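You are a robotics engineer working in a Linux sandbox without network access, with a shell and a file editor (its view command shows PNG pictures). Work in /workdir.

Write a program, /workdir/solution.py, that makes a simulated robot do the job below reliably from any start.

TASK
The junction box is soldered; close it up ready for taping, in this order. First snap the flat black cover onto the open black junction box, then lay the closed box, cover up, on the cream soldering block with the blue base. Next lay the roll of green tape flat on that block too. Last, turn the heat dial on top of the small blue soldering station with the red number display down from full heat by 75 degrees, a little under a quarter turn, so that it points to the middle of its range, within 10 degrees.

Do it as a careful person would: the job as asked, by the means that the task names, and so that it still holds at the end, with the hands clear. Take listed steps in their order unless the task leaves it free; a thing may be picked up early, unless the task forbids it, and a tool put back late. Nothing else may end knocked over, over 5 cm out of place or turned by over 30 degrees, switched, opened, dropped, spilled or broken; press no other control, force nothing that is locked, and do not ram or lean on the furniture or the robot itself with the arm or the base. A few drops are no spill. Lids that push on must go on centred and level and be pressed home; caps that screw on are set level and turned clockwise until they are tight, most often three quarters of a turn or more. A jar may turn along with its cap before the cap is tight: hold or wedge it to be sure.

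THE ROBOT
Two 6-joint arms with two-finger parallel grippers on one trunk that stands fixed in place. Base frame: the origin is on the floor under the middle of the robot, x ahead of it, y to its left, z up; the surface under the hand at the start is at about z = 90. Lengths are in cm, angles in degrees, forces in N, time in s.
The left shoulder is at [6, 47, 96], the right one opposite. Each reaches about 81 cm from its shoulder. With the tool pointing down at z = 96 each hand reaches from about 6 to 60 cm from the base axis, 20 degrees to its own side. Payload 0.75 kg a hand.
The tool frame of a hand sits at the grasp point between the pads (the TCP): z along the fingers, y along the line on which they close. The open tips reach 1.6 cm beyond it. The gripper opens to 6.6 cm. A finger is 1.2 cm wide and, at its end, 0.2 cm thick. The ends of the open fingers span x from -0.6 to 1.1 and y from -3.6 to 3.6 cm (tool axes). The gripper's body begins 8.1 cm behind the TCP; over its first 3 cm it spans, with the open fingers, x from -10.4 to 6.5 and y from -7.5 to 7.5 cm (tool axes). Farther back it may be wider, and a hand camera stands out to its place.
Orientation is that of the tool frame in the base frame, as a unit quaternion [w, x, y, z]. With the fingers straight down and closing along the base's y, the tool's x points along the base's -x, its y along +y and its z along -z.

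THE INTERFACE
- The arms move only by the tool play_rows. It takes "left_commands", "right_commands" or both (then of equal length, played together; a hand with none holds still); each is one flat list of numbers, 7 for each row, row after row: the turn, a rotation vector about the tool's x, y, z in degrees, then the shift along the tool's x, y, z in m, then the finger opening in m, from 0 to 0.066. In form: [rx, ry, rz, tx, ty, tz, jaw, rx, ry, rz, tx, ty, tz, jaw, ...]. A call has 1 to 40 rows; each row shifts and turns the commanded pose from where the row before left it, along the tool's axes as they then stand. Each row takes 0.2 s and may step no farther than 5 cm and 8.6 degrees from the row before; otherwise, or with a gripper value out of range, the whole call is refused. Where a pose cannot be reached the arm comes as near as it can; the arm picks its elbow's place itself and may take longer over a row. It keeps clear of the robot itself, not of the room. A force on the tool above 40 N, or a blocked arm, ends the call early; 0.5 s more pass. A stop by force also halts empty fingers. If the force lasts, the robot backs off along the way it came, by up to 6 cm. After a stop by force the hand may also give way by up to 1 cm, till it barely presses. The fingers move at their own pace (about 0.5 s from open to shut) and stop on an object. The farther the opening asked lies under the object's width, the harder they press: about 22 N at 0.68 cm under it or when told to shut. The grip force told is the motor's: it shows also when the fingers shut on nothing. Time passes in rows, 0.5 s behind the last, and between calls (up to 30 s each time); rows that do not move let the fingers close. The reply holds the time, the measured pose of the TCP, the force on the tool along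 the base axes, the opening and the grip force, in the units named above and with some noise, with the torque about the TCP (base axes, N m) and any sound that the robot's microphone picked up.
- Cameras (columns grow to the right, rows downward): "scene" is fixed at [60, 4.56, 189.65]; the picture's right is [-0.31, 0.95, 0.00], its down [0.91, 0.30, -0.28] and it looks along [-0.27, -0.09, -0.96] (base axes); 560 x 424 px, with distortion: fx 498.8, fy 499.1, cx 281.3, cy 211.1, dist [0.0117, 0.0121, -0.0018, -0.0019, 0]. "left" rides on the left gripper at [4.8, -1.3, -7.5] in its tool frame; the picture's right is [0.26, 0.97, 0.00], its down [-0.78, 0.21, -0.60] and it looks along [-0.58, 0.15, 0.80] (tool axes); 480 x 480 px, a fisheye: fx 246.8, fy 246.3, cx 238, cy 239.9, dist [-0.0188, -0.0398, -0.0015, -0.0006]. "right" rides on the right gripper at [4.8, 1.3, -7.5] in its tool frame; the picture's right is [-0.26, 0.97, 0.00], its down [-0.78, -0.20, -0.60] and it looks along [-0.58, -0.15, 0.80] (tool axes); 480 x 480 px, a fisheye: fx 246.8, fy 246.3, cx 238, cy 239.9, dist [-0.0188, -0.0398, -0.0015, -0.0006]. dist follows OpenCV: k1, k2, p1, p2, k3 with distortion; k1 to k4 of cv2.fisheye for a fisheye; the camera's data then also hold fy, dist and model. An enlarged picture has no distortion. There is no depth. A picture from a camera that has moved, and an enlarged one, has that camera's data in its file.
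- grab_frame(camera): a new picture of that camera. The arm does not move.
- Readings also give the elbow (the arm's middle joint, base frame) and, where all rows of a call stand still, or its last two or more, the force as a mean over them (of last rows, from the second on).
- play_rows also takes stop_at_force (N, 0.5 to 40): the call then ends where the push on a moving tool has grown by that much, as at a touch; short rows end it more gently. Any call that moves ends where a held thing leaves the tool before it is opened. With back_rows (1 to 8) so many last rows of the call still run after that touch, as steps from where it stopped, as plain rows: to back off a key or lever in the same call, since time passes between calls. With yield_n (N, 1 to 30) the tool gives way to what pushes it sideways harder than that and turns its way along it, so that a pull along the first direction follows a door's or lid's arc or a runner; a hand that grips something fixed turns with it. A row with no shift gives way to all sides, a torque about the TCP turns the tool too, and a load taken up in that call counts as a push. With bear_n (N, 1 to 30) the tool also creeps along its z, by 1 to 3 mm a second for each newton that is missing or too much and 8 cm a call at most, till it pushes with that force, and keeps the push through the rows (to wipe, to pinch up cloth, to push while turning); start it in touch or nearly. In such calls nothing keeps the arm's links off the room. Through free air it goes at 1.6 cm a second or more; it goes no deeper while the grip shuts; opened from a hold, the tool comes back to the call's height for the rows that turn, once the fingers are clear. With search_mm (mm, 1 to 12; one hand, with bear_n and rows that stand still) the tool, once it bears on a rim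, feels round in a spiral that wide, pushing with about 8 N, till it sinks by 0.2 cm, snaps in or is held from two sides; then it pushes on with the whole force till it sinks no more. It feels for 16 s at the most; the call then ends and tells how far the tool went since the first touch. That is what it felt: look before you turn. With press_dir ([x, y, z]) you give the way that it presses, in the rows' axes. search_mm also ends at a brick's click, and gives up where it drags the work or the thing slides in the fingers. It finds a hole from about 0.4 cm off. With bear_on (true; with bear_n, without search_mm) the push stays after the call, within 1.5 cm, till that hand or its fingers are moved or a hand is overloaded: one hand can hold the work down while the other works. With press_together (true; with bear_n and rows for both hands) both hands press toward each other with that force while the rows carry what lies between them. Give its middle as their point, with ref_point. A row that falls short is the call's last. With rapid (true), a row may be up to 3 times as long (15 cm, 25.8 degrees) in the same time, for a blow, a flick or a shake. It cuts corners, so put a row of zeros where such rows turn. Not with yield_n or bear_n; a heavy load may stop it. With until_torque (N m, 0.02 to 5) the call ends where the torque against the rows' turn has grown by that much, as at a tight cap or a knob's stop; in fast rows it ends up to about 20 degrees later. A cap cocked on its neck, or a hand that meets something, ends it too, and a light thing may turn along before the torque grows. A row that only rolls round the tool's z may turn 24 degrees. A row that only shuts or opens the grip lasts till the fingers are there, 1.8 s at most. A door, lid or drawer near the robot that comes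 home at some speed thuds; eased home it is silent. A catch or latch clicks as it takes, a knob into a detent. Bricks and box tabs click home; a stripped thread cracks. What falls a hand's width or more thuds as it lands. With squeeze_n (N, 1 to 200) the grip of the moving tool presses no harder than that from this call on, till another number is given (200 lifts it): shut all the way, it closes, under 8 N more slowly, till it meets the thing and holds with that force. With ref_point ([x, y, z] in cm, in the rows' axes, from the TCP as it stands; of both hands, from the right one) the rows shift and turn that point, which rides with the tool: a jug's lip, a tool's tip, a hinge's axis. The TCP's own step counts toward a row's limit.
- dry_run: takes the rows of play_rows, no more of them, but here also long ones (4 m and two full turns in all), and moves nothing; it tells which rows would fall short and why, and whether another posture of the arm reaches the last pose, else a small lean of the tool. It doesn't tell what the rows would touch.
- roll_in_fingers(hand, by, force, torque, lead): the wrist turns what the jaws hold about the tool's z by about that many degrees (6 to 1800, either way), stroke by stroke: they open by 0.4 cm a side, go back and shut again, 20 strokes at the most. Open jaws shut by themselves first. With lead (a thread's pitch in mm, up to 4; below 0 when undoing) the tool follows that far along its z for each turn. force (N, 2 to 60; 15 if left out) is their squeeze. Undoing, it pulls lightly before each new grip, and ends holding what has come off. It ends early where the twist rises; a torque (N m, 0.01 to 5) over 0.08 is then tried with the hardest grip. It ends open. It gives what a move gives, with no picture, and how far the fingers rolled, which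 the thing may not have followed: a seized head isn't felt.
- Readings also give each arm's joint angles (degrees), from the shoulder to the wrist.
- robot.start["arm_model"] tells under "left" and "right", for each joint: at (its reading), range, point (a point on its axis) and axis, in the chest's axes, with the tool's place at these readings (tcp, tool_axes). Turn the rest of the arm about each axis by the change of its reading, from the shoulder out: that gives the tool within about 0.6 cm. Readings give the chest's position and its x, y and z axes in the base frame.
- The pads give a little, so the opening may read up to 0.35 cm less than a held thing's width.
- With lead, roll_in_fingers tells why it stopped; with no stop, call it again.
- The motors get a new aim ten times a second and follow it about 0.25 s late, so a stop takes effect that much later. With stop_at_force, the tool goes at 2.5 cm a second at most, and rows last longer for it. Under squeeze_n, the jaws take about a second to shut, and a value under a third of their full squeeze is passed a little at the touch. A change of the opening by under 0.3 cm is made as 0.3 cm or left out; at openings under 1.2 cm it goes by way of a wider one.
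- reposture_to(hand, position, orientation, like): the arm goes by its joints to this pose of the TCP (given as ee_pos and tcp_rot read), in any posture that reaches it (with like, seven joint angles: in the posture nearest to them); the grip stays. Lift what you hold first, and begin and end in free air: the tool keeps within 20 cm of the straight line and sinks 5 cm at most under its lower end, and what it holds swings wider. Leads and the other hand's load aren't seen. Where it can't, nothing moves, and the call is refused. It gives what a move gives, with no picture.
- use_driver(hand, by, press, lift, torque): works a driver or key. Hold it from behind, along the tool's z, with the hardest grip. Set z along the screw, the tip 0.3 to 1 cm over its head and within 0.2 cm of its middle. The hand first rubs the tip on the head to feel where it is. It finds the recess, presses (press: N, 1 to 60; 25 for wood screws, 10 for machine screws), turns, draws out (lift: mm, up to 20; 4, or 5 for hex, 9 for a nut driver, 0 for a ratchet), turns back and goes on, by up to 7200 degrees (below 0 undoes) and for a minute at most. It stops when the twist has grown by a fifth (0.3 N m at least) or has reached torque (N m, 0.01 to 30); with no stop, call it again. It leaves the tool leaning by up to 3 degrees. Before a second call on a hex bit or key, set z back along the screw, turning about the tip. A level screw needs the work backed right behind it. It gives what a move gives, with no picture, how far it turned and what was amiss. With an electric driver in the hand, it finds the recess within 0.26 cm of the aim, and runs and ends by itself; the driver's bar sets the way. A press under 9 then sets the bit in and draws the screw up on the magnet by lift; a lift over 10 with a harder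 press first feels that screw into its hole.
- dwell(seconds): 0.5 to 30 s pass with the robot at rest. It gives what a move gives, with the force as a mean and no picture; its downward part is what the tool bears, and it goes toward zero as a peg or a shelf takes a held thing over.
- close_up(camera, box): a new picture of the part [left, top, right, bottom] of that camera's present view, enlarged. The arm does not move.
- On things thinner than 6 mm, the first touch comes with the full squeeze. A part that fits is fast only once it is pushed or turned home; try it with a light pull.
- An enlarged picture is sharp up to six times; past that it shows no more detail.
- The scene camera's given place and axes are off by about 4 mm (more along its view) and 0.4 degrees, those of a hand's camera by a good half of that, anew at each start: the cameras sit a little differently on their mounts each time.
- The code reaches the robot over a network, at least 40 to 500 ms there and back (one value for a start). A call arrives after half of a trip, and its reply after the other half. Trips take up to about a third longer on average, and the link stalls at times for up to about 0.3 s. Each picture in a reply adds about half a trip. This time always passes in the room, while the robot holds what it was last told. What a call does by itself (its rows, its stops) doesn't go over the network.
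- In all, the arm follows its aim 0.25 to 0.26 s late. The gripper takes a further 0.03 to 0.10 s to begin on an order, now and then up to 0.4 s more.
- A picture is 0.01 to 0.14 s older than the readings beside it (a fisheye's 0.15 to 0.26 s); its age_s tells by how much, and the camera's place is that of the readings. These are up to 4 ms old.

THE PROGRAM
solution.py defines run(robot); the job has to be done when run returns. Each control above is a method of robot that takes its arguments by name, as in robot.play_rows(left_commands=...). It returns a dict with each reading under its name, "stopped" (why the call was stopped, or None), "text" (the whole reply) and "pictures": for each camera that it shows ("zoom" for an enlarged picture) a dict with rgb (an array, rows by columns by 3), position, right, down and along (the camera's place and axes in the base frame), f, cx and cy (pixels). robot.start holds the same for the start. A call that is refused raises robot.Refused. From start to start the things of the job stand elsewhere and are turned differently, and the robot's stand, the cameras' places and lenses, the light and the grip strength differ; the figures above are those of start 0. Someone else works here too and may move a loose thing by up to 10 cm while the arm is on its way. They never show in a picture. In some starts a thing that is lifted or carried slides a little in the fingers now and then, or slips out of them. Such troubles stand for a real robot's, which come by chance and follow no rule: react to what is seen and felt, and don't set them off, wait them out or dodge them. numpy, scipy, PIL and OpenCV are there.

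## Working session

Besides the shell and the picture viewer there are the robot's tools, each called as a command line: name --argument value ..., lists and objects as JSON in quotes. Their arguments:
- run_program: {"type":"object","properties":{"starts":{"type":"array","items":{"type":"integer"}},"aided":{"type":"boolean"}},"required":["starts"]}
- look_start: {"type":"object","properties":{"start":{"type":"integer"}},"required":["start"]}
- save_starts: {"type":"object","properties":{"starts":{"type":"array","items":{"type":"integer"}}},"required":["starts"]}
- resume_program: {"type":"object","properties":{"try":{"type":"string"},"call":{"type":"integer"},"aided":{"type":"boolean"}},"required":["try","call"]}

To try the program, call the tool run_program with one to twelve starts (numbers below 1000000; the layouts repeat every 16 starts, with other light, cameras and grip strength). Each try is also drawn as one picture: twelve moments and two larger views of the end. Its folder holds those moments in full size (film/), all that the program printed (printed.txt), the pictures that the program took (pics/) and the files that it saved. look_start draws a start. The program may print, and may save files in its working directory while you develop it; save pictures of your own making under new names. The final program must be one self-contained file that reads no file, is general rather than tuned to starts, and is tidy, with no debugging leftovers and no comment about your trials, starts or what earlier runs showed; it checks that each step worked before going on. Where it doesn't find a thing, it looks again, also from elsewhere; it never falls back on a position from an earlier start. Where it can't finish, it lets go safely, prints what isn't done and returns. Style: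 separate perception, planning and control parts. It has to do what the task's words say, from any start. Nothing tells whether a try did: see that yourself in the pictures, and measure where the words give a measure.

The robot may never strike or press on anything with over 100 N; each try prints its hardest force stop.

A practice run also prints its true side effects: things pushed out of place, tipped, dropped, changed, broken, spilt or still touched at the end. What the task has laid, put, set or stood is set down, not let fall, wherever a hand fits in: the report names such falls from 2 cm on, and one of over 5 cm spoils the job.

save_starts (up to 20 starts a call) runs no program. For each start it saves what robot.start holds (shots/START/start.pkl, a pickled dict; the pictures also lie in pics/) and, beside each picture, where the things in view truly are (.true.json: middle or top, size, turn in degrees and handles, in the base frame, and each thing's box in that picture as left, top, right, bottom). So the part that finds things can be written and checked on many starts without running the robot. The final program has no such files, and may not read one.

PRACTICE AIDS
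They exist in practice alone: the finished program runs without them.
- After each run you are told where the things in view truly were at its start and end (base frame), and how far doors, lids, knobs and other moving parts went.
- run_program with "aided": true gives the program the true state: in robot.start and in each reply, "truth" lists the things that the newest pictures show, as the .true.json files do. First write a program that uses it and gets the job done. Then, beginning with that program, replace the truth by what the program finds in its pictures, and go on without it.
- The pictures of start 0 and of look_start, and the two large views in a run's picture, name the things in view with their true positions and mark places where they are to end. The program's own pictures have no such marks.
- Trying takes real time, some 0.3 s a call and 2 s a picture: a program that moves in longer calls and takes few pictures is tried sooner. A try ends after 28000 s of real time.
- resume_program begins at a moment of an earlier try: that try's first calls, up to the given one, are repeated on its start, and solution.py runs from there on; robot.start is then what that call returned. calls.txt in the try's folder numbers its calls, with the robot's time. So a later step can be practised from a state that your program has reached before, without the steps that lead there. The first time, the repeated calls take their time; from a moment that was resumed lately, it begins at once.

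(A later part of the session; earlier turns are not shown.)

```bash
cd /workdir && wc -l src/* dev/* 2>/dev/null; cat dev/build.sh; cat src/p0* src/p1* src/p2*
```

```text
    15 src/p0_head.py
   168 src/p1_geometry.py
    66 src/p2_shapes.py
   110 src/p3_view.py
   249 src/p4_belief.py
   148 src/p5_top.py
   106 src/p6_eyes.py
   206 src/p7_plan.py
    96 src/p8_control.py
   237 src/p9_job.py
     0 dev/P.pkl
    10 dev/a2.py
    28 dev/a3.py
    36 dev/a4.py
    25 dev/a5.py
    12 dev/a6.py
    43 dev/a7.py
    63 dev/base.py
     3 dev/build.sh
    24 dev/e1.py
    19 dev/e2.py
    36 dev/e3.py
    30 dev/e4.py
    24 dev/e5.py
    55 dev/e6.py
    12 dev/e7.py
   189 dev/fit0.py
    35 dev/fit2.py
    23 dev/fitdims.py
    20 dev/j1.py
    13 dev/j2.py
    28 dev/kin.py
  1401 dev/lib.py
    20 dev/mont.py
    54 dev/rec.py
    12 dev/t1.py
    27 dev/t2.py
     8 dev/t3.py
    13 dev/t4.py
    17 dev/t5.py
    16 dev/t6.py
    24 dev/t7.py
    23 dev/util.py
  3744 total
#!/bin/bash
# usage: build.sh [extra dev file ...]
cd /workdir; cat src/p*.py > dev/lib.py; cat dev/lib.py "$@" > solution.py
"""Close a junction box, lay it and a roll of tape on a soldering block, and turn a heat dial down.

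Perception fits shape models to the pictures and keeps one joint estimate of the things, the
cameras and the arms' reading errors. Planning picks grasps and places that are in reach and clear.
Control drives the soft arms. The job at the end strings these together and checks every step.
"""
from collections import namedtuple
from functools import cache
from itertools import product

import cv2
import numpy as np
from scipy import ndimage, optimize
from scipy.spatial.transform import Rotation

# ======================================================================================
# Geometry. Lengths are in cm, angles in degrees, poses are 4 x 4 matrices.
# ======================================================================================

UP = np.array([0.0, 0.0, 1.0])


def unit(v):
    v = np.asarray(v, float)
    return v / np.maximum(np.linalg.norm(v, axis=-1, keepdims=True), 1e-12)


def wrap(angle, period=360.0):
    return (angle + period / 2) % period - period / 2


def toward(heading):
    return np.array([np.cos(np.radians(heading)), np.sin(np.radians(heading)), 0.0])


def heading_of(v):
    return np.degrees(np.arctan2(v[..., 1], v[..., 0]))


def angle_between(a, b):
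    return np.degrees(np.arccos(np.clip((unit(a) * unit(b)).sum(-1), -1, 1)))


def turn(rotvec):
    return cv2.Rodrigues(np.radians(np.asarray(rotvec, float)))[0]


def turn_vector(matrix):
    return np.degrees(Rotation.from_matrix(matrix).as_rotvec())


def frame(position=(0, 0, 0), axes=np.eye(3)):
    pose = np.eye(4)
    pose[:3, :3], pose[:3, 3] = axes, position
    return pose


def upright(position, heading):
    return frame(position, turn(UP * heading))


def inverse(pose):
    return frame(-pose[:3, :3].T @ pose[:3, 3], pose[:3, :3].T)


def apply(pose, points):
    """The points as moved by a pose, or by each of a stack of poses."""
    origin = pose[:3, 3] if pose.ndim == 2 else pose[..., None, :3, 3]
    return np.asarray(points, float) @ pose[..., :3, :3].swapaxes(-1, -2) + origin


def shifted(pose, shift):
    return frame(pose[:3, 3] + shift, pose[:3, :3])


def nudged(pose, change):
    """The pose after a shift and a turn (six numbers) along its own axes."""
    return pose @ frame(change[:3], turn(change[3:]))


def tilt_of(pose):
    return angle_between(pose[:3, 2], UP)


def apart(first, second):
    """The distance between two poses, seen from above."""
    return np.linalg.norm(first[..., :2, 3] - second[..., :2, 3], axis=-1)


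def difference(start, end):
    """The shift and turn (six numbers, along the axes of start) that lead from start to end."""
    step = inverse(start) @ end
    return np.r_[step[:3, 3], turn_vector(step[:3, :3])]


def proper(axes):
    return Rotation.from_matrix(np.array(axes).T).as_matrix()


class Chain:
    """The kinematics of one arm, as its motors read it."""

    MOVING = [0, 1, 3, 4, 5, 6]

    def __init__(self, start, side):
        model = start["arm_model"][side]
        chest = frame(start["chest position"], proper(start["chest axes"]))
        self.rest = np.array(model["at"])[self.MOVING]
        self.limits = np.array(model["range"])[self.MOVING]
        self.points = apply(chest, model["point"])[self.MOVING]
        self.axes = unit(np.array(model["axis"])[self.MOVING]) @ chest[:3, :3].T
        self.tool = chest @ frame(model["tcp"], proper(model["tool_axes"]))
        self.shoulder = self.points[1]
        stations = [self.shoulder, self.points[2], self.points[4], self.tool[:3, 3]]
        self.upper, self.fore, self.hand = np.linalg.norm(np.diff(stations, axis=0), axis=1)

    def links(self, joints):
        """The tool's pose, and a point on each joint's axis with that axis."""
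        motion, points, axes = np.eye(4), [], []
        for point, axis, angle in zip(self.points, self.axes, joints - self.rest):
            points.append(apply(motion, point))
            axes.append(motion[:3, :3] @ axis)
            swing = turn(axis * angle)
            motion = motion @ frame(point - swing @ point, swing)
        return motion @ self.tool, np.array(points), np.array(axes)

    def forward(self, joints):
        return self.links(joints)[0]

    def solve(self, pose, near):
        """The joint angles nearest to the given ones that put the tool at the pose, or close to it."""
        joints = np.array(near, float)
        for _ in range(40):
            tool, points, axes = self.links(joints)
            error = np.r_[pose[:3, 3] - tool[:3, 3],
                          self.hand * np.radians(turn_vector(pose[:3, :3] @ tool[:3, :3].T))]
            if np.abs(error).max() < 1e-4:
                break
            rates = np.hstack([np.cross(axes, tool[:3, 3] - points), self.hand * axes])
            step = np.degrees(np.linalg.solve(rates @ rates.T + 0.01 * np.eye(6), rates @ error))
            joints += step * min(1.0, 10 / np.abs(step).max())
        return joints

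    def torques(self, joints, force):
        """The joint torques (N m) with which the tool exerts the force."""
        tool, points, axes = self.links(joints)
        return np.cross(axes, tool[:3, 3] - points) @ force / 100

    def weight_torques(self, joints):
        """Roughly, the torques (N m) of the arm's own weight about its joints."""
        tool, points, axes = self.links(joints)
        centres = [0.3 * points[1] + 0.7 * points[2], points[2:4].mean(0), points[3:5].mean(0),
                   apply(tool, (0, 0, -15)), apply(tool, (-1.5, 0, -9))]
        torques = np.zeros(6)
        for link, (weight, centre) in enumerate(zip((8, 3.5, 4, 2, 6), centres), 2):
            torques[:link] -= weight * np.cross(axes[:link], centre - points[:link])[:, 2] / 100
        return torques

    def bends(self, poses):
        """How far the elbow and the wrist are from straight, and the roll from its middle, at tool poses."""
        span = poses[..., :3, 3] - self.hand * poses[..., :3, 2] - self.shoulder
        line, length = unit(span), np.linalg.norm(span, axis=-1, keepdims=True)
        along = np.minimum((length ** 2 + self.upper ** 2 - self.fore ** 2) / (2 * length), self.upper)
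        upper = along * line + np.sqrt(self.upper ** 2 - along ** 2) * unit(UP - line * line[..., 2:])
        fore = unit(span - upper)
        roll = wrap(heading_of(poses[..., :3, 1]) - 90 - heading_of(span))
        return angle_between(upper, fore), angle_between(fore, poses[..., :3, 2]), roll

    def line(self, start, end, shares):
        """Tool poses on the straight line between two, turning the way that the roll joint can go."""
        bearings = [heading_of(pose[:3, 3] - self.hand * pose[:3, 2] - self.shoulder) for pose in (start, end)]
        swivel = wrap(bearings[1] - bearings[0]) + self.bends(end)[2] - self.bends(start)[2]
        rest = turn_vector(start[:3, :3].T @ turn(-UP * swivel) @ end[:3, :3])
        return [frame(start[:3, 3] + share * (end[:3, 3] - start[:3, 3]),
                      turn(UP * share * swivel) @ start[:3, :3] @ turn(share * rest)) for share in shares]

    def within_reach(self, pose):
        """The pose, drawn in toward the shoulder as far as the elbow needs."""
        inward = unit((self.shoulder - pose[:3, 3] + self.hand * pose[:3, 2]) * (1, 1, 0))
        poses = np.array([shifted(pose, inward * way) for way in range(30)])
        return poses[np.argmax(self.bends(poses)[0] >= 28)]


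# ======================================================================================
# Shapes. Each is a list of convex parts in the thing's own frame, z = 0 at its foot.
# ======================================================================================

BENCH = 90.0
FULL_GAP = 6.6
SIDES = ("left", "right")

# colour: the contrast that marks the part's outline, or None for a part that only hides others.
Part = namedtuple("Part", "corners bevel colour")


def slab(length, width, low, high, colour, bevel=0.0, corner=0.0, middle=0.0):
    corner = max(corner, bevel)
    ring = [np.array([middle + sx * (length / 2 - corner), sy * (width / 2 - corner), 0])
            + (corner - bevel) * toward(90 * quarter + angle)
            for quarter, (sx, sy) in enumerate([(1, 1), (-1, 1), (-1, -1), (1, -1)])
            for angle in ((0, 45, 90) if corner > bevel else (45,))]
    return Part(np.array([p + UP * z for p in ring for z in (low + bevel, high - bevel)]), bevel, colour)


def drum(radius, low, high, colour, sides=36, pose=np.eye(4)):
    corners = [radius * toward(360 * k / sides) + UP * z for k in range(sides) for z in (low, high)]
    return Part(apply(pose, corners), 0.0, colour)


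def finger_shape(gap):
    """Both fingers in the tool's frame, each from sections given as z, x range and y range."""
    pieces = [("dark", (1.57, (-0.12, 0.84), (0.0, 0.18)), (-1.4, (-1.22, 1.42), (0.31, 1.55))),
              (None, (-1.2, (-1.2, 1.45), (0.25, 1.55)), (-6.5, (-3.0, 2.0), (0.6, 3.2))),
              (None, (-4.0, (-1.0, 2.8), (0.7, 3.0)), (-8.0, (-2.0, 2.8), (0.7, 3.0)))]
    return [Part(np.array([(x, sign * (gap / 2 + y), z) for z, xs, ys in sections for x in xs for y in ys]),
                 0.0, colour) for colour, *sections in pieces for sign in (1, -1)]


def corners_of(shape):
    return np.vstack([part.corners + part.bevel * np.sign(part.corners - part.corners.mean(0)) for part in shape])


def hand_pose(heading, lean, tip):
    """The tool leaning toward the heading and closing level across it, the fingertips' low edge at tip."""
    axes = turn(UP * heading) @ turn((0, -lean, 0)) @ np.diag([-1.0, 1.0, -1.0])
    return frame(np.array(tip) - axes @ FINGERTIP, axes)


FINGERTIP = np.array([0.84, 0.0, 1.57])
COVER_SEAT = frame((0, 0, 1.37))
TAPE_RADIUS, TAPE_BORE = 3.1, 1.75
BLOCK_TOP = np.array([10.0, 6.0, 2.0])
PANEL_HEIGHT, DIAL_HEIGHT, DIAL_BAR_WIDTH = 7.5, 9.5, 1.25

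BOX = [slab(7.0, 3.6, 0, 1.65, "dark", bevel=0.19, corner=0.42),
       drum(0.67, 3.2, 4.94, "dark", sides=12, pose=frame((0, 0, 0.76), turn((0, 90, 0))))]
COVER = [slab(7.3, 3.9, 0.35, 0.7, "dark", bevel=0.1), slab(6.4, 3.0, 0, 0.35, None)]
SHAPES = {
    "box": BOX,
    "cover": COVER,
    "closed box": BOX + [COVER[0]._replace(corners=apply(COVER_SEAT, COVER[0].corners))],
    "tape": [drum(TAPE_RADIUS, 0, 1.9, "green")],
    "block": [slab(23, 15, 0, 0.42, "blue", bevel=0.2), slab(20.6, 12.5, 0.4, BLOCK_TOP[2], None)],
    "station": [slab(15, 14, 0.3, 7.45, "wall", bevel=0.56, middle=3.5),
                slab(14.3, 13.3, 7.48, PANEL_HEIGHT, "slate", middle=3.5),
                slab(4.2, 10.0, PANEL_HEIGHT, 10.3, None, middle=6.5), drum(2.8, PANEL_HEIGHT, DIAL_HEIGHT, None, 12)],
}
```

```bash
cd /workdir && cat src/p3* src/p4*
```

```text
# ======================================================================================
# Perception: pictures
# ======================================================================================


def ramp(values, zero, one):
    return np.clip((values - zero) / (one - zero), 0, 1).astype(np.float32)


class View:
    """One picture, with its camera model and its colours taken against those of the bench."""

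    LEVELS = {"dark": (0.22, 0.4), "black": (0.4, 0.9), "blue": (0.1, 0.3), "cream": (0.0, 0.2),
              "slate": (-0.2, -0.1)}

    def __init__(self, camera, picture, white=None):
        self.camera = camera
        self.focal = np.array([picture["f"], picture.get("fy", picture["f"])])
        self.centre = np.array([picture["cx"], picture["cy"]])
        self.distortion = picture.get("dist")
        self.fisheye = picture.get("model") == "fisheye"
        self.pose = frame(picture["position"], proper([picture[k] for k in ("right", "down", "along")]))
        self.size = np.array(picture["rgb"].shape[1::-1])
        levels = np.log(cv2.GaussianBlur(picture["rgb"].astype(np.float32), (0, 0), 0.7) + 25)
        self.white = self._bench_colour(levels) if white is None else white
        red, green, blue = np.moveaxis(levels - self.white, -1, 0)
        light = (red + green + blue) / 3
        self.contrast = {"light": light, "dark": -light, "black": -light, "slate": red - blue - light / 2,
                         "blue": blue - red, "cream": 3 * (red - blue), "red": red - np.maximum(green, blue),
                         "green": 2 * (green - np.maximum(red, blue))}
        if camera in SIDES:  # From above, glossy walls mirror the bench and show no colour of their own.
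            self.contrast["wall"] = self.contrast["blue"]

    @staticmethod
    def _bench_colour(levels):
        """The commonest of the brighter, nearly grey colours."""
        colours = levels[::4, ::4].reshape(-1, 3)
        grey = colours[np.ptp(colours, axis=1) <= max(0.25, np.percentile(np.ptp(colours, axis=1), 30))]
        light = grey.mean(1)
        return np.median(grey[light > np.percentile(light, 90) - 0.3], axis=0)

    def pixels(self, points):
        """Where points, given in the camera's frame, lie in the picture."""
        x, y, z = np.moveaxis(points, -1, 0)
        if self.fisheye:
            radius = np.hypot(x, y) + 1e-9
            angle = np.minimum(np.arctan2(radius, z), 1.35)
            scale = angle * np.polyval([*self.distortion[::-1], 1], angle ** 2) / radius
            x, y = x * scale, y * scale
        else:
            x, y = x / np.maximum(z, 1e-3), y / np.maximum(z, 1e-3)
            if self.distortion is not None:
                k1, k2, p1, p2, k3 = self.distortion
                r2 = x * x + y * y
                scale = np.polyval([k3, k2, k1, 1], r2)
                x, y = (x * scale + 2 * p1 * x * y + p2 * (r2 + 2 * x * x),
                        y * scale + 2 * p2 * x * y + p1 * (r2 + 2 * y * y))
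        return np.stack([x, y], -1) * self.focal + self.centre

    def holds(self, pixels, margin=0):
        inside = ((pixels >= margin) & (pixels <= self.size - 1 - margin)).all(-1)
        if self.fisheye:
            inside &= np.linalg.norm(pixels - self.centre, axis=-1) < 0.97 * self.focal[0] - margin
        return inside

    def sample(self, colour, pixels):
        pixels = np.array(pixels, np.float32, ndmin=3)
        return cv2.remap(self.contrast[colour], pixels, None, cv2.INTER_LINEAR, borderMode=cv2.BORDER_REPLICATE)

    def share(self, colour, pixels):
        """From 0 to 1, how clearly the pixels have that colour."""
        return ramp(self.sample(colour, pixels), *self.LEVELS.get(colour, (0.15, 0.4)))

    def edges(self, colour, pixels, normals, reach):
        """Along each normal, the offset and the strength of the best step out of that colour."""
        steps = np.arange(-np.ceil(reach.max()) - 2, np.ceil(reach.max()) + 2.1, 0.5)
        line = pixels[:, None] + normals[:, None] * steps[:, None]
        beside = (normals[:, ::-1] * (1, -1))[:, None]
        profile = sum(self.sample(colour, line + k * beside) for k in (-1, 0, 1)) / 3
        fall, steps = profile[:, :-4] - profile[:, 4:], steps[2:-2]
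        best = 1 + np.argmax((fall * np.exp(-0.5 * (steps / (reach[:, None] + 1)) ** 4))[:, 1:-1], axis=1)
        before, peak, after = (fall[np.arange(len(best)), best + k] for k in (-1, 0, 1))
        between = 0.5 * (before - after) / np.minimum(before - 2 * peak + after, -1e-6)
        return steps[best] + 0.5 * np.clip(between, -1, 1), peak


def silhouette(corners, bevel, spacing):
    """Of a convex part in a camera's frame: points on its outline, their outward normals, and the
    planes through the camera that bound it. The spacing is an angle in radians."""
    rays = unit(corners)
    middle = unit(rays.mean(0))
    for _ in range(20):
        if (rays @ middle).min() > 0.1:
            break
        middle = unit(middle + 0.15 * rays[np.argmin(rays @ middle)])
    across = np.linalg.svd(middle[None])[2][1:]
    flat = rays @ across.T / np.maximum(rays @ middle, 0.02)[:, None]
    order = cv2.convexHull((1000 * flat).astype(np.float32), returnPoints=False).ravel()
    starts, ends = corners[order], corners[np.roll(order, -1)]
    planes = unit(np.cross(starts, ends))
    planes *= -np.sign((planes @ rays.mean(0)).sum())
    run = np.r_[0, np.cumsum(np.linalg.norm(unit(starts) - unit(ends), axis=1))]
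    marks = np.arange(spacing / 2, run[-1], spacing)
    edge = np.searchsorted(run, marks) - 1
    share = (marks - run[edge]) / np.diff(run)[edge]
    near, far = share * np.linalg.norm(starts[edge], axis=1), (1 - share) * np.linalg.norm(ends[edge], axis=1)
    points = starts[edge] + (near / (near + far))[:, None] * (ends - starts)[edge]
    return points + bevel * planes[edge], planes[edge], planes


# ======================================================================================
# Perception: one joint estimate of things, cameras and arms
# ======================================================================================

# parent: None for a thing that stands free, else the hand or the thing that it rides on.
Thing = namedtuple("Thing", "shape parent anchor")
Outline = namedtuple("Outline", "name colour points pixels normals")
# blanks: outline points that cannot be judged, as the same colour lies on both sides.
Match = namedtuple("Match", "hits misses blanks")


def lying(shift, swing):
    """The spread of a pose that is level and at a known height."""
    return np.array([shift, shift, 0.005, 0.02, 0.02, swing])


def loose(shift, swing):
    return np.array([shift] * 3 + [swing] * 3)


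def confirms(match):
    return match.hits >= max(10, 3 * match.misses, match.blanks)


def refutes(match):
    return match.misses >= max(8, match.hits)


class Belief:
    """A Gaussian over the things' poses, the cameras' mounts and the arms' joint errors."""

    BACKDROPS = ("block", "station")

    def __init__(self, start):
        self.mean, self.cov, self.slots, self.things = np.zeros(0), np.zeros((0, 0)), {}, {}
        self.chains = {side: Chain(start, side) for side in SIDES}
        self.mounts, self.joints, self.loads = {}, {}, {}
        self._reset("scene camera", [0.4, 0.4, 0.8, 0.4, 0.4, 0.4])
        for side, chain in self.chains.items():
            self.mounts[side] = inverse(chain.tool) @ View(side, start["pictures"][side]).pose
            self._reset(side + " camera", loose(0.25, 0.3))
            self._reset(side + " flange", loose(0.15, 0.2))
            self._reset(side + " offsets", [1.5, 2.0, 2.0, 3.0, 3.0, 2.5])
            self._reset(side + " sag", [0.01, 0.15, 0.3, 0.6, 0.5, 0.01])
            self.set_posture(side, chain.rest, start[side + "_finger_gap"])

    def _reset(self, name, spread):
        if name not in self.slots:
            self.slots[name] = slice(len(self.mean), len(self.mean) + 6)
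            self.mean, self.cov = np.pad(self.mean, (0, 6)), np.pad(self.cov, (0, 6))
        slot = self.slots[name]
        self.mean[slot] = self.cov[slot] = self.cov[:, slot] = 0
        self.loosen(name, spread)

    def loosen(self, name, spread):
        self.cov[self.slots[name], self.slots[name]] += np.diag(np.square(spread))

    def put(self, name, pose, spread, parent=None):
        """Take it that the thing is at that pose in the base frame, and from now on rides on parent."""
        anchor = inverse(self.pose(parent)) @ pose if parent else pose
        self.things[name] = Thing(SHAPES[name], parent, anchor)
        self._reset(name, spread)

    def forget(self, name):
        self.things.pop(name, None)

    def held_by(self, side):
        return next((name for name, thing in self.things.items() if name in SHAPES and thing.parent == side), None)

    def standing(self):
        return [name for name, thing in self.things.items() if not thing.parent]

    def set_posture(self, side, joints, gap):
        way = np.linalg.norm(joints - self.joints.get(side, joints))
        self.loosen(side + " flange", loose(0.012, 0.03) * np.sqrt(way))
        self.joints[side], self.loads[side] = joints, self.chains[side].weight_torques(joints)
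        self.things[side + " fingers"] = Thing(finger_shape(gap), side, np.eye(4))
        self._reset(side + " fingers", loose(0.01, 0.05))
        self._reset(side, loose(0.025, 0.08))

    def pose(self, name, state=None):
        """The pose of a thing, or the true pose of a hand's tool, in the base frame."""
        state = self.mean if state is None else state
        if name in SIDES:
            joints = self.joints[name] + self._joint_error(name, self.loads[name], state)
            base = nudged(self.chains[name].forward(joints), state[self.slots[name + " flange"]])
        else:
            _, parent, base = self.things[name]
            base = self.pose(parent, state) @ base if parent else base
        return nudged(base, state[self.slots[name]])

    def _joint_error(self, side, load, state):
        return state[self.slots[side + " offsets"]] + state[self.slots[side + " sag"]] * load

    def joints_for(self, side, pose, near):
        """The joint readings at which the tool truly is at the pose."""
        chain = self.chains[side]
        true = chain.solve(pose @ inverse(nudged(np.eye(4), self.mean[self.slots[side + " flange"]])), near)
        rough = true - self._joint_error(side, chain.weight_torques(true), self.mean)
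        return true - self._joint_error(side, chain.weight_torques(rough), self.mean)

    def camera_pose(self, view, state=None):
        state = self.mean if state is None else state
        given = self.pose(view.camera, state) @ self.mounts[view.camera] if view.camera in SIDES else view.pose
        return nudged(given, state[self.slots[view.camera + " camera"]])

    def observe(self, view, doubts):
        """Refine the estimate with a picture, and tell how well each thing's outline matched.

        doubts gives the spread by which certain things may have moved; the picture is used only if it
        confirms these. Other things that do not match are left out of the update."""
        saved = self.cov.copy()
        for name, spread in doubts.items():
            self.loosen(name, spread)
        mean, cov, matches = self._fit(view, list(self.things))
        sound = [name for name, match in matches.items() if match.misses <= max(0.6 * match.hits, 2)]
        if len(sound) < len(matches) and set(doubts) <= set(sound):
            mean, cov, better = self._fit(view, sound)
            matches.update(better)
        if all(confirms(matches[name]) for name in doubts):
            self.mean, self.cov = mean, cov
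        else:
            self.cov = saved
        return matches

    def _fit(self, view, names):
        """Seek edges near the predicted outlines and solve for the state, in ever narrower bands."""
        root = np.linalg.cholesky(self.cov + 1e-10 * np.eye(len(self.mean)))
        change = np.zeros(len(root))
        if view.camera in SIDES:
            change += self._rough(view, [name for name in self.standing() if name in names], None, root)
            held = self.held_by(view.camera)
            change += self._rough(view, [held], held, root) if held in names else 0
        matches = {name: Match(0, 0, 0) for name in names}
        for band in (18, 12, 8, 5, 3, 2, 2):
            state = self.mean + root @ change
            outlines = self._outlines(view, names, state)
            if not outlines:
                return self.mean, self.cov, matches
            owners = np.array([o.name for o in outlines for _ in o.points])
            slopes, scales = self._slopes(view, outlines, state)
            slopes = slopes @ root
            noise = np.hypot(0.25, 0.015 * scales)
            reach = np.minimum(3 * np.linalg.norm(slopes, axis=1), band) + 2 * noise
            ends = np.cumsum([len(o.points) for o in outlines])
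            offsets, strengths = np.hstack([view.edges(o.colour, o.pixels, o.normals, part)
                                            for o, part in zip(outlines, np.split(reach, ends))])
            crowding = np.maximum((owners[:, None] == owners).sum(1) / 20, 1)
            slack = np.maximum(1.5 * noise, reach / 4)
            wanted = offsets + slopes @ change
            for widening in (4, 2, 1, 1, 1):
                misfit = (wanted - slopes @ change) / (widening * slack)
                weights = ramp(strengths, 0.05, 0.2) / (1 + misfit ** 2) ** 2 / (crowding * noise ** 2)
                information = np.eye(len(change)) + slopes.T @ (weights[:, None] * slopes)
                change = np.linalg.solve(information, slopes.T @ (weights * wanted))
        hit = (np.abs(wanted - slopes @ change) < 0.5 + 3 * noise) & (strengths > 0.08)
        blank = np.hstack([np.minimum(*(view.share(o.colour, o.pixels + k * o.normals) for k in (-3, 4)))
                           for o in outlines])[0] > 0.5
        for name in names:
            matches[name] = Match(*(int(kind[owners == name].sum()) for kind in (hit, ~hit & ~blank, ~hit & blank)))
        self.last_fit = (outlines, hit, blank, change @ change)  # DEV
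        return self.mean + root @ change, root @ np.linalg.solve(information, root.T), matches

    def _outlines(self, view, names, state):
        """The stretches of the named things' outlines that nothing known hides."""
        seen_from = inverse(self.camera_pose(view, state))
        parts = []
        for name, thing in self.things.items():
            pose = seen_from @ self.pose(name, state)
            for part in thing.shape:
                corners = apply(pose, part.corners)
                if unit(corners.mean(0))[2] > 0.1:
                    margin = 3 / view.focal[0] + (part.bevel + 0.05) / np.linalg.norm(corners.mean(0))
                    parts.append((name, part, pose, margin, *silhouette(corners, part.bevel, 5 / view.focal[0])))
        outlines = []
        for rank, (name, part, pose, _, points, normals, _) in enumerate(parts):
            if name not in names or part.colour not in view.contrast:
                continue
            pixels = view.pixels(points)
            free = view.holds(pixels, 4)
            for index, (owner, other, _, margin, _, _, planes) in enumerate(parts):
                hides = (index > rank or other.colour == part.colour) if owner == name else owner not in self.BACKDROPS
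                if hides and index != rank:
                    free &= (unit(points) @ planes.T).max(1) > margin
            if free.any():
                outward = unit(view.pixels(points + 0.01 * normals) - pixels)
                outlines.append(Outline(name, part.colour, apply(inverse(pose), points[free]), pixels[free],
                                        outward[free]))
        return outlines

    def _rates(self, function, names, state):
        """The derivative of a function of the state, which depends only on what the names stand for."""
        slots = set()
        for name in names:
            while name:
                slots |= {key for key in self.slots if key == name or key.startswith(name + " ")}
                name = self.things[name].parent if name in self.things else None
        value = function(state)
        rates = np.zeros((len(value), len(state)))
        for index in (i for key in slots for i in range(len(state))[self.slots[key]]):
            moved = state.copy()
            moved[index] += 1e-4
            rates[:, index] = (function(moved) - value) / 1e-4
        return rates

    def _slopes(self, view, outlines, state):
        """How the outline points move along their normals with the state, and their pixels per cm."""
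        names = {o.name for o in outlines}
        normals = np.vstack([o.normals for o in outlines])

        def in_camera(state):
            seen_from = inverse(self.camera_pose(view, state))
            poses = {name: seen_from @ self.pose(name, state) for name in names}
            return np.vstack([apply(poses[o.name], o.points) for o in outlines])

        slopes = self._rates(lambda s: (view.pixels(in_camera(s)) * normals).sum(1), names | {view.camera}, state)
        return slopes, view.focal[0] / np.linalg.norm(in_camera(state), axis=1)

    def _rough(self, view, names, pivot, root):
        """Where a group of things is poorly known as the camera sees it: the change of state, in units of
        the spread, that best lays their outlines over their colours. The group turns about the pivot
        thing, or else about the camera."""
        camera = self.camera_pose(view)

        def seen(state):
            return inverse(self.camera_pose(view, state)) @ (self.pose(pivot, state) if pivot else camera)

        centre = seen(self.mean)
        rates = self._rates(lambda state: difference(centre, seen(state)), [view.camera, pivot], self.mean) @ root
        prior = rates @ rates.T
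        if np.trace(prior[:3, :3]) < 0.4:
            return np.zeros(len(root))
        outlines = self._outlines(view, names, self.mean)
        random, best, spread = np.random.default_rng(0), np.zeros(6), prior
        for count, depth in ((4000, 7), (1500, 5), (1000, 4), (1000, 3)):
            guesses = np.vstack([best, random.multivariate_normal(best, spread, count)])
            poses = np.tile(np.eye(4), (len(guesses), 1, 1))
            poses[:, :3, :3] = Rotation.from_rotvec(guesses[:, 3:], degrees=True).as_matrix()
            poses[:, :3, 3] = guesses[:, :3]
            scores = -0.1 * (guesses * np.linalg.solve(prior, guesses.T).T).sum(1)
            for o in outlines:
                pixels = view.pixels(apply(centre @ poses @ inverse(camera @ centre) @ self.pose(o.name), o.points))
                inner, outer = (view.share(o.colour, pixels + k * depth * o.normals) for k in (-0.7, 1))
                scores += ((inner - outer) * view.holds(pixels, depth)).sum(1)
            good = guesses[np.argsort(-scores)[:25]]
            best, spread = good[0], 0.7 * np.cov(good.T) + 0.002 * prior
        return rates.T @ np.linalg.solve(prior, best)
```

```bash
cd /workdir && cat src/p5* src/p6*
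```

```text
# ======================================================================================
# Perception: maps of the bench
# ======================================================================================

CELL = 0.25
MAP_LOW, MAP_HIGH = np.array([16.0, -44.0]), np.array([92.0, 56.0])
MAP = np.stack(np.meshgrid(*(np.arange(a, b, CELL) for a, b in zip(MAP_LOW, MAP_HIGH)), indexing="ij"), -1)


def cells(points):
    index = np.rint((points[..., :2] - MAP_LOW) / CELL).astype(int)
    return tuple(np.clip(index[..., axis], 0, MAP.shape[axis] - 1) for axis in (0, 1))


def disc(radius):
    return cv2.getStructuringElement(cv2.MORPH_ELLIPSE, (2 * round(radius / CELL) + 1,) * 2)


def footprint(points):
    hull = cv2.convexHull(np.stack(cells(points)[::-1], -1).astype(np.int32))
    return cv2.fillConvexPoly(np.zeros(MAP.shape[:2], np.uint8), hull, 1)


def oblong(length, width, middle=0.0):
    return lambda x, y: (np.abs(x - middle) <= length / 2) & (np.abs(y) <= width / 2)


def ring(inner, outer):
    return lambda x, y: (np.hypot(x, y) >= inner) & (np.hypot(x, y) <= outer)


def without(region, *holes):
    return lambda x, y: region(x, y) & ~np.any([hole(x, y) for hole in holes], axis=0)


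def terminals(x, y):
    return oblong(1.1, 1.2, 1.4)(np.abs(x), y)


@cache
def points_in(region, height, step=0.11):
    x, y = np.mgrid[-128:129, -128:129] * step
    inside = region(x, y)
    return np.stack([x[inside], y[inside], np.full(inside.sum(), height)], -1)


@cache
def sole_of(name, margin):
    """Points spread under a loose thing, out to a margin round it."""
    if name == "tape":
        return points_in(ring(0, TAPE_RADIUS + margin), 0.0, (TAPE_RADIUS + margin) / 4.2)
    x, y = np.meshgrid(np.linspace(-1, 1, 9) * (3.6 + margin), np.linspace(-1, 1, 5) * (1.9 + margin))
    gland = [] if name == "cover" else [(4.9 + margin, aside * (0.7 + margin), 0) for aside in (-1, 0, 1)]
    return np.array([*zip(x.ravel(), y.ravel(), 0 * x.ravel()), *gland])


GLAND = oblong(0.9, 0.9, 4.35)
SURROUND = without(oblong(9.4, 6.0), oblong(8.2, 4.8))
BESIDE_GLAND = without(SURROUND, oblong(3, 2.4, 4.3))
COVER_FACE = without(oblong(7.0, 3.6), oblong(4.6, 0.9))
OVER_TERMINALS = without(terminals, oblong(5, 0.7))
PANEL = without(oblong(13.8, 12.8, 3.5), oblong(4.5, 10, 6.5))

# How each thing looks from above: the period of its heading, then weight, colour, height and region.
# A perfect fit scores about 1.
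PATTERNS = {
    "tape": (1, [(1.0, "green", 1.9, ring(2.2, 2.9)), (-0.7, "green", 1.0, ring(4.0, 4.6)),
                 (-0.5, "green", 1.9, ring(0, 1.4))]),
    "block": (180, [(0.3, "cream", 2.0, oblong(19.5, 11.5)), (-0.7, "blue", 2.0, oblong(20, 12)),
                    (0.8, "blue", 0.4, without(oblong(22.7, 14.7), oblong(21.6, 13.5)))]),
    "box": (360, [(0.7, "black", 1.2, without(oblong(6.7, 3.3), oblong(5.2, 2.2))), (0.3, "dark", 0.8, GLAND),
                  (-0.7, "black", 0.4, terminals), (-0.7, "dark", 0.8, BESIDE_GLAND)]),
    "cover": (180, [(0.5, "dark", 0.7, COVER_FACE), (0.5, "dark", 0.7, OVER_TERMINALS),
                    (-0.7, "dark", 0.7, SURROUND)]),
    "closed box": (360, [(0.35, "dark", 2.1, COVER_FACE), (0.45, "dark", 2.1, OVER_TERMINALS),
                         (0.2, "dark", 0.8, GLAND), (-0.7, "dark", 0.8, BESIDE_GLAND)]),
    "station": (360, [(0.7, "dark", PANEL_HEIGHT, PANEL), (-0.4, "blue", PANEL_HEIGHT, PANEL),
                      (0.5, "red", 10.3, oblong(2.6, 7.6, 6.5)),
                      (-0.4, "dark", PANEL_HEIGHT, without(oblong(18, 17, 3.5), oblong(15.5, 14.5, 3.5)))]),
}


class TopView:
    """A picture laid out over the bench as if seen from straight above."""

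    UNSEEN = np.float32(0.3)

    def __init__(self, view, camera_pose):
        self.view, self.camera_pose, self.layers = view, camera_pose, {}

    def _share(self, colour, points):
        pixels = self.view.pixels(apply(inverse(self.camera_pose), points))
        return np.where(self.view.holds(pixels), self.view.share(colour, pixels), self.UNSEEN)

    def _layer(self, colour, height):
        if (colour, height) not in self.layers:
            self.layers[colour, height] = self._share(colour, np.insert(MAP, 2, BENCH + height, axis=-1))
        return self.layers[colour, height]

    def likeness(self, name, pose):
        return sum(weight * self._share(colour, apply(pose, points_in(region, height))).mean()
                   for weight, colour, height, region in PATTERNS[name][1])

    def candidates(self, name, count=4):
        """The poses on the bench at which the thing fits best, the best first."""
        period, regions = PATTERNS[name]
        best, headings = np.full(MAP.shape[:2], -np.inf), np.zeros(MAP.shape[:2])
        for heading in range(0, period, 6):
            scores = 0
            for weight, colour, height, region in regions:
                offsets = np.rint(points_in(region, 0) @ turn(UP * heading).T / CELL).astype(int)
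                half = np.abs(offsets).max()
                kernel = np.zeros((2 * half + 1,) * 2, np.float32)
                np.add.at(kernel, tuple(offsets.T[:2] + half), weight / len(offsets))
                scores = scores + cv2.filter2D(self._layer(colour, height), -1, kernel)
            headings, best = np.where(scores > best, heading, headings), np.maximum(scores, best)
        for _ in range(count):
            cell = np.unravel_index(np.argmax(best), best.shape)
            if best[cell] < 0.4:
                return
            yield upright((*MAP[cell], BENCH), headings[cell])
            best[np.linalg.norm(MAP - MAP[cell], axis=-1) < 2.5] = -np.inf

    def clutter(self, known):
        """Heights of all that stands on the bench apart from the known convex bodies, each guessed from
        the area that it covers. What the picture does not show counts as tall."""
        odd = np.max([self._layer(colour, 0) for colour in ("dark", "blue", "green", "light")], axis=0) > 0.5
        pixels = self.view.pixels(apply(inverse(self.camera_pose), np.insert(MAP, 2, BENCH, axis=-1)))
        odd |= ndimage.gaussian_gradient_magnitude(self.view.sample("light", pixels), 0.7) > 0.03
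        odd = (odd | ~self.view.holds(pixels)).astype(np.uint8)
        eye = self.camera_pose[:3, 3]
        for corners in known:
            shadow = eye + (corners - eye) * (BENCH - eye[2]) / (corners[:, 2:] - eye[2])
            odd[cv2.dilate(footprint(shadow), disc(1.0)) > 0] = 0
        odd = cv2.morphologyEx(odd, cv2.MORPH_CLOSE, disc(0.5))
        odd = (odd | (self._areas(1 - odd) < 45)) & (self._areas(odd) + 9 * (1 - odd) > 8)
        bulky = cv2.morphologyEx(odd, cv2.MORPH_OPEN, disc(1.5))
        free = self._areas(1 - bulky)
        bench = (MAP > np.percentile(MAP[free == free.max()], 1, axis=0) + 1).all(-1)
        heights = np.interp(self._areas(bulky & bench), (70, 110, 350, 450), (4.3, 7.5, 7.5, 17))
        return cv2.erode(np.where(bench, np.where(bulky, heights, odd), 0.5), disc(0.25))

    @staticmethod
    def _areas(mask):
        labels = ndimage.label(mask)[0]
        return np.bincount(labels.ravel())[labels] * (labels > 0) * CELL ** 2


# ======================================================================================
# Perception: looking
# ======================================================================================


class Eyes:
    """Takes pictures and keeps the belief and the map of obstacles up to date with them."""

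    def __init__(self, robot, belief):
        self.robot, self.belief = robot, belief
        self.scene = View("scene", robot.start["pictures"]["scene"])
        self.clutter = np.zeros(MAP.shape[:2])

    def view(self, camera):
        view = View(camera, self.robot.grab_frame(camera=camera)["pictures"][camera])
        if camera == "scene":
            self.scene = view
        return view

    def close_up(self, points):
        """An enlarged scene picture round the points."""
        pixels = self.scene.pixels(apply(inverse(self.belief.camera_pose(self.scene)), points))
        half = max(9.0, *(np.ptp(pixels, axis=0) / 2 + 10) / (4, 3)) * np.array([4, 3])
        middle = np.clip((pixels.min(0) + pixels.max(0)) / 2, half, self.scene.size - half)
        box = np.r_[middle - half, middle + half].astype(int).tolist()
        return View("scene", self.robot.close_up(camera="scene", box=box)["pictures"]["zoom"], self.scene.white)

    def find_fingers(self, side):
        """Fit a hand camera's mount to its fingers. The lighter of two pictures hides dark things behind them."""
        picture = self.robot.grab_frame(camera=side)["pictures"][side]
        lighter = np.maximum(picture["rgb"], self.robot.start["pictures"][side]["rgb"])
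        self.belief.observe(View(side, {**picture, "rgb": lighter}), {side + " fingers": loose(0, 0)})

    def ground(self, *left_out):
        """Heights over the bench of all that stands on it, but for the named things."""
        heights = self.clutter
        for corners in self._bodies(left_out):
            heights = np.maximum(heights, footprint(corners) * (corners[:, 2].max() - BENCH))
        return heights

    def _bodies(self, left_out=()):
        return [apply(self.belief.pose(name), corners_of([part]))
                for name in self.belief.standing() if name not in left_out for part in SHAPES[name]]

    def survey(self, names, camera="scene"):
        """Confirm or find the things with one camera. Those that it does not show are forgotten."""
        view = self.view(camera)
        lost = [name for name in names if name not in self.belief.things or not self._verify(name, view, 0.2)]
        for name in lost:
            self.belief.forget(name)
        for name in lost:
            for pose in TopView(view, self.belief.camera_pose(view)).candidates(name):
                self.belief.put(name, *self._resting(name, pose, self.belief.camera_pose(view)[:3, 3]))
                if self._verify(name, view, 0.6):
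                    break
                self.belief.forget(name)
        return [name for name in names if name not in self.belief.things]

    def map_clutter(self):
        self.clutter = TopView(self.scene, self.belief.camera_pose(self.scene)).clutter(self._bodies())

    def _verify(self, name, view, doubt):
        saved = self.belief.mean, self.belief.cov.copy()
        if view.camera == "scene":
            self.belief.observe(view, {name: lying(doubt, 8 * doubt)})
            view = self.close_up(apply(self.belief.pose(name), corners_of(SHAPES[name])))
        match = self.belief.observe(view, {name: lying(doubt, 8 * doubt)})[name]
        likeness = TopView(view, self.belief.camera_pose(view)).likeness(name, self.belief.pose(name))
        self.last_likeness = likeness  # DEV
        if confirms(match) and likeness > 0.6:
            return True
        self.belief.mean, self.belief.cov = saved
        return False

    def _resting(self, name, pose, eye):
        """The pose and its spread for a thing seen as if on the bench, once it rests on what is under it."""
        if name in Belief.BACKDROPS:
            return pose, lying(1.5, 3)
        heights = np.maximum(self.ground(name) * (self.ground(name) > self.clutter), 0)
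        sole = sole_of(name, 0.0)
        for _ in range(2):
            under = heights[cells(apply(pose, sole))]
            *slope, foot = optimize.linprog([0, 0, 1], A_ub=-(sole + UP), b_ub=-under, bounds=(None, None)).x
            pose = shifted(pose, (eye - pose[:3, 3]) * (BENCH + foot - pose[2, 3]) / (eye[2] - pose[2, 3]))
        if np.ptp(under) < 0.1:
            return pose, lying(1.5, 3)
        return nudged(pose, np.r_[0, 0, 0, np.degrees(np.arctan([slope[1], -slope[0], 0]))]), loose(0.5, 6)

    def dial_angle(self):
        """Where the dial's white mark points, counter-clockwise from the middle of its range, or None."""
        view = self.close_up(apply(self.belief.pose("station"), SHAPES["station"][1].corners))
        self.belief.observe(view, {"station": lying(0.03, 0.2)})
        seen = inverse(self.belief.camera_pose(view)) @ self.belief.pose("station")
        angles = np.arange(-100, 100, 0.5)
        poses = seen @ np.array([upright(UP * DIAL_HEIGHT, angle) for angle in angles])

        def light(aside):
            return view.sample("light", view.pixels(apply(poses, np.linspace((1.0, aside, 0), (2.2, aside, 0), 12))))

        ridge = np.mean([(light(aside) - np.maximum(light(aside - 0.33), light(aside + 0.33))).mean(1)
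                         for aside in (-0.08, 0.08)], axis=0)
        if ridge.max() < 0.2:
            return None
        return float(np.average(angles, weights=np.maximum(ridge - ridge.max() / 2, 0)))
```

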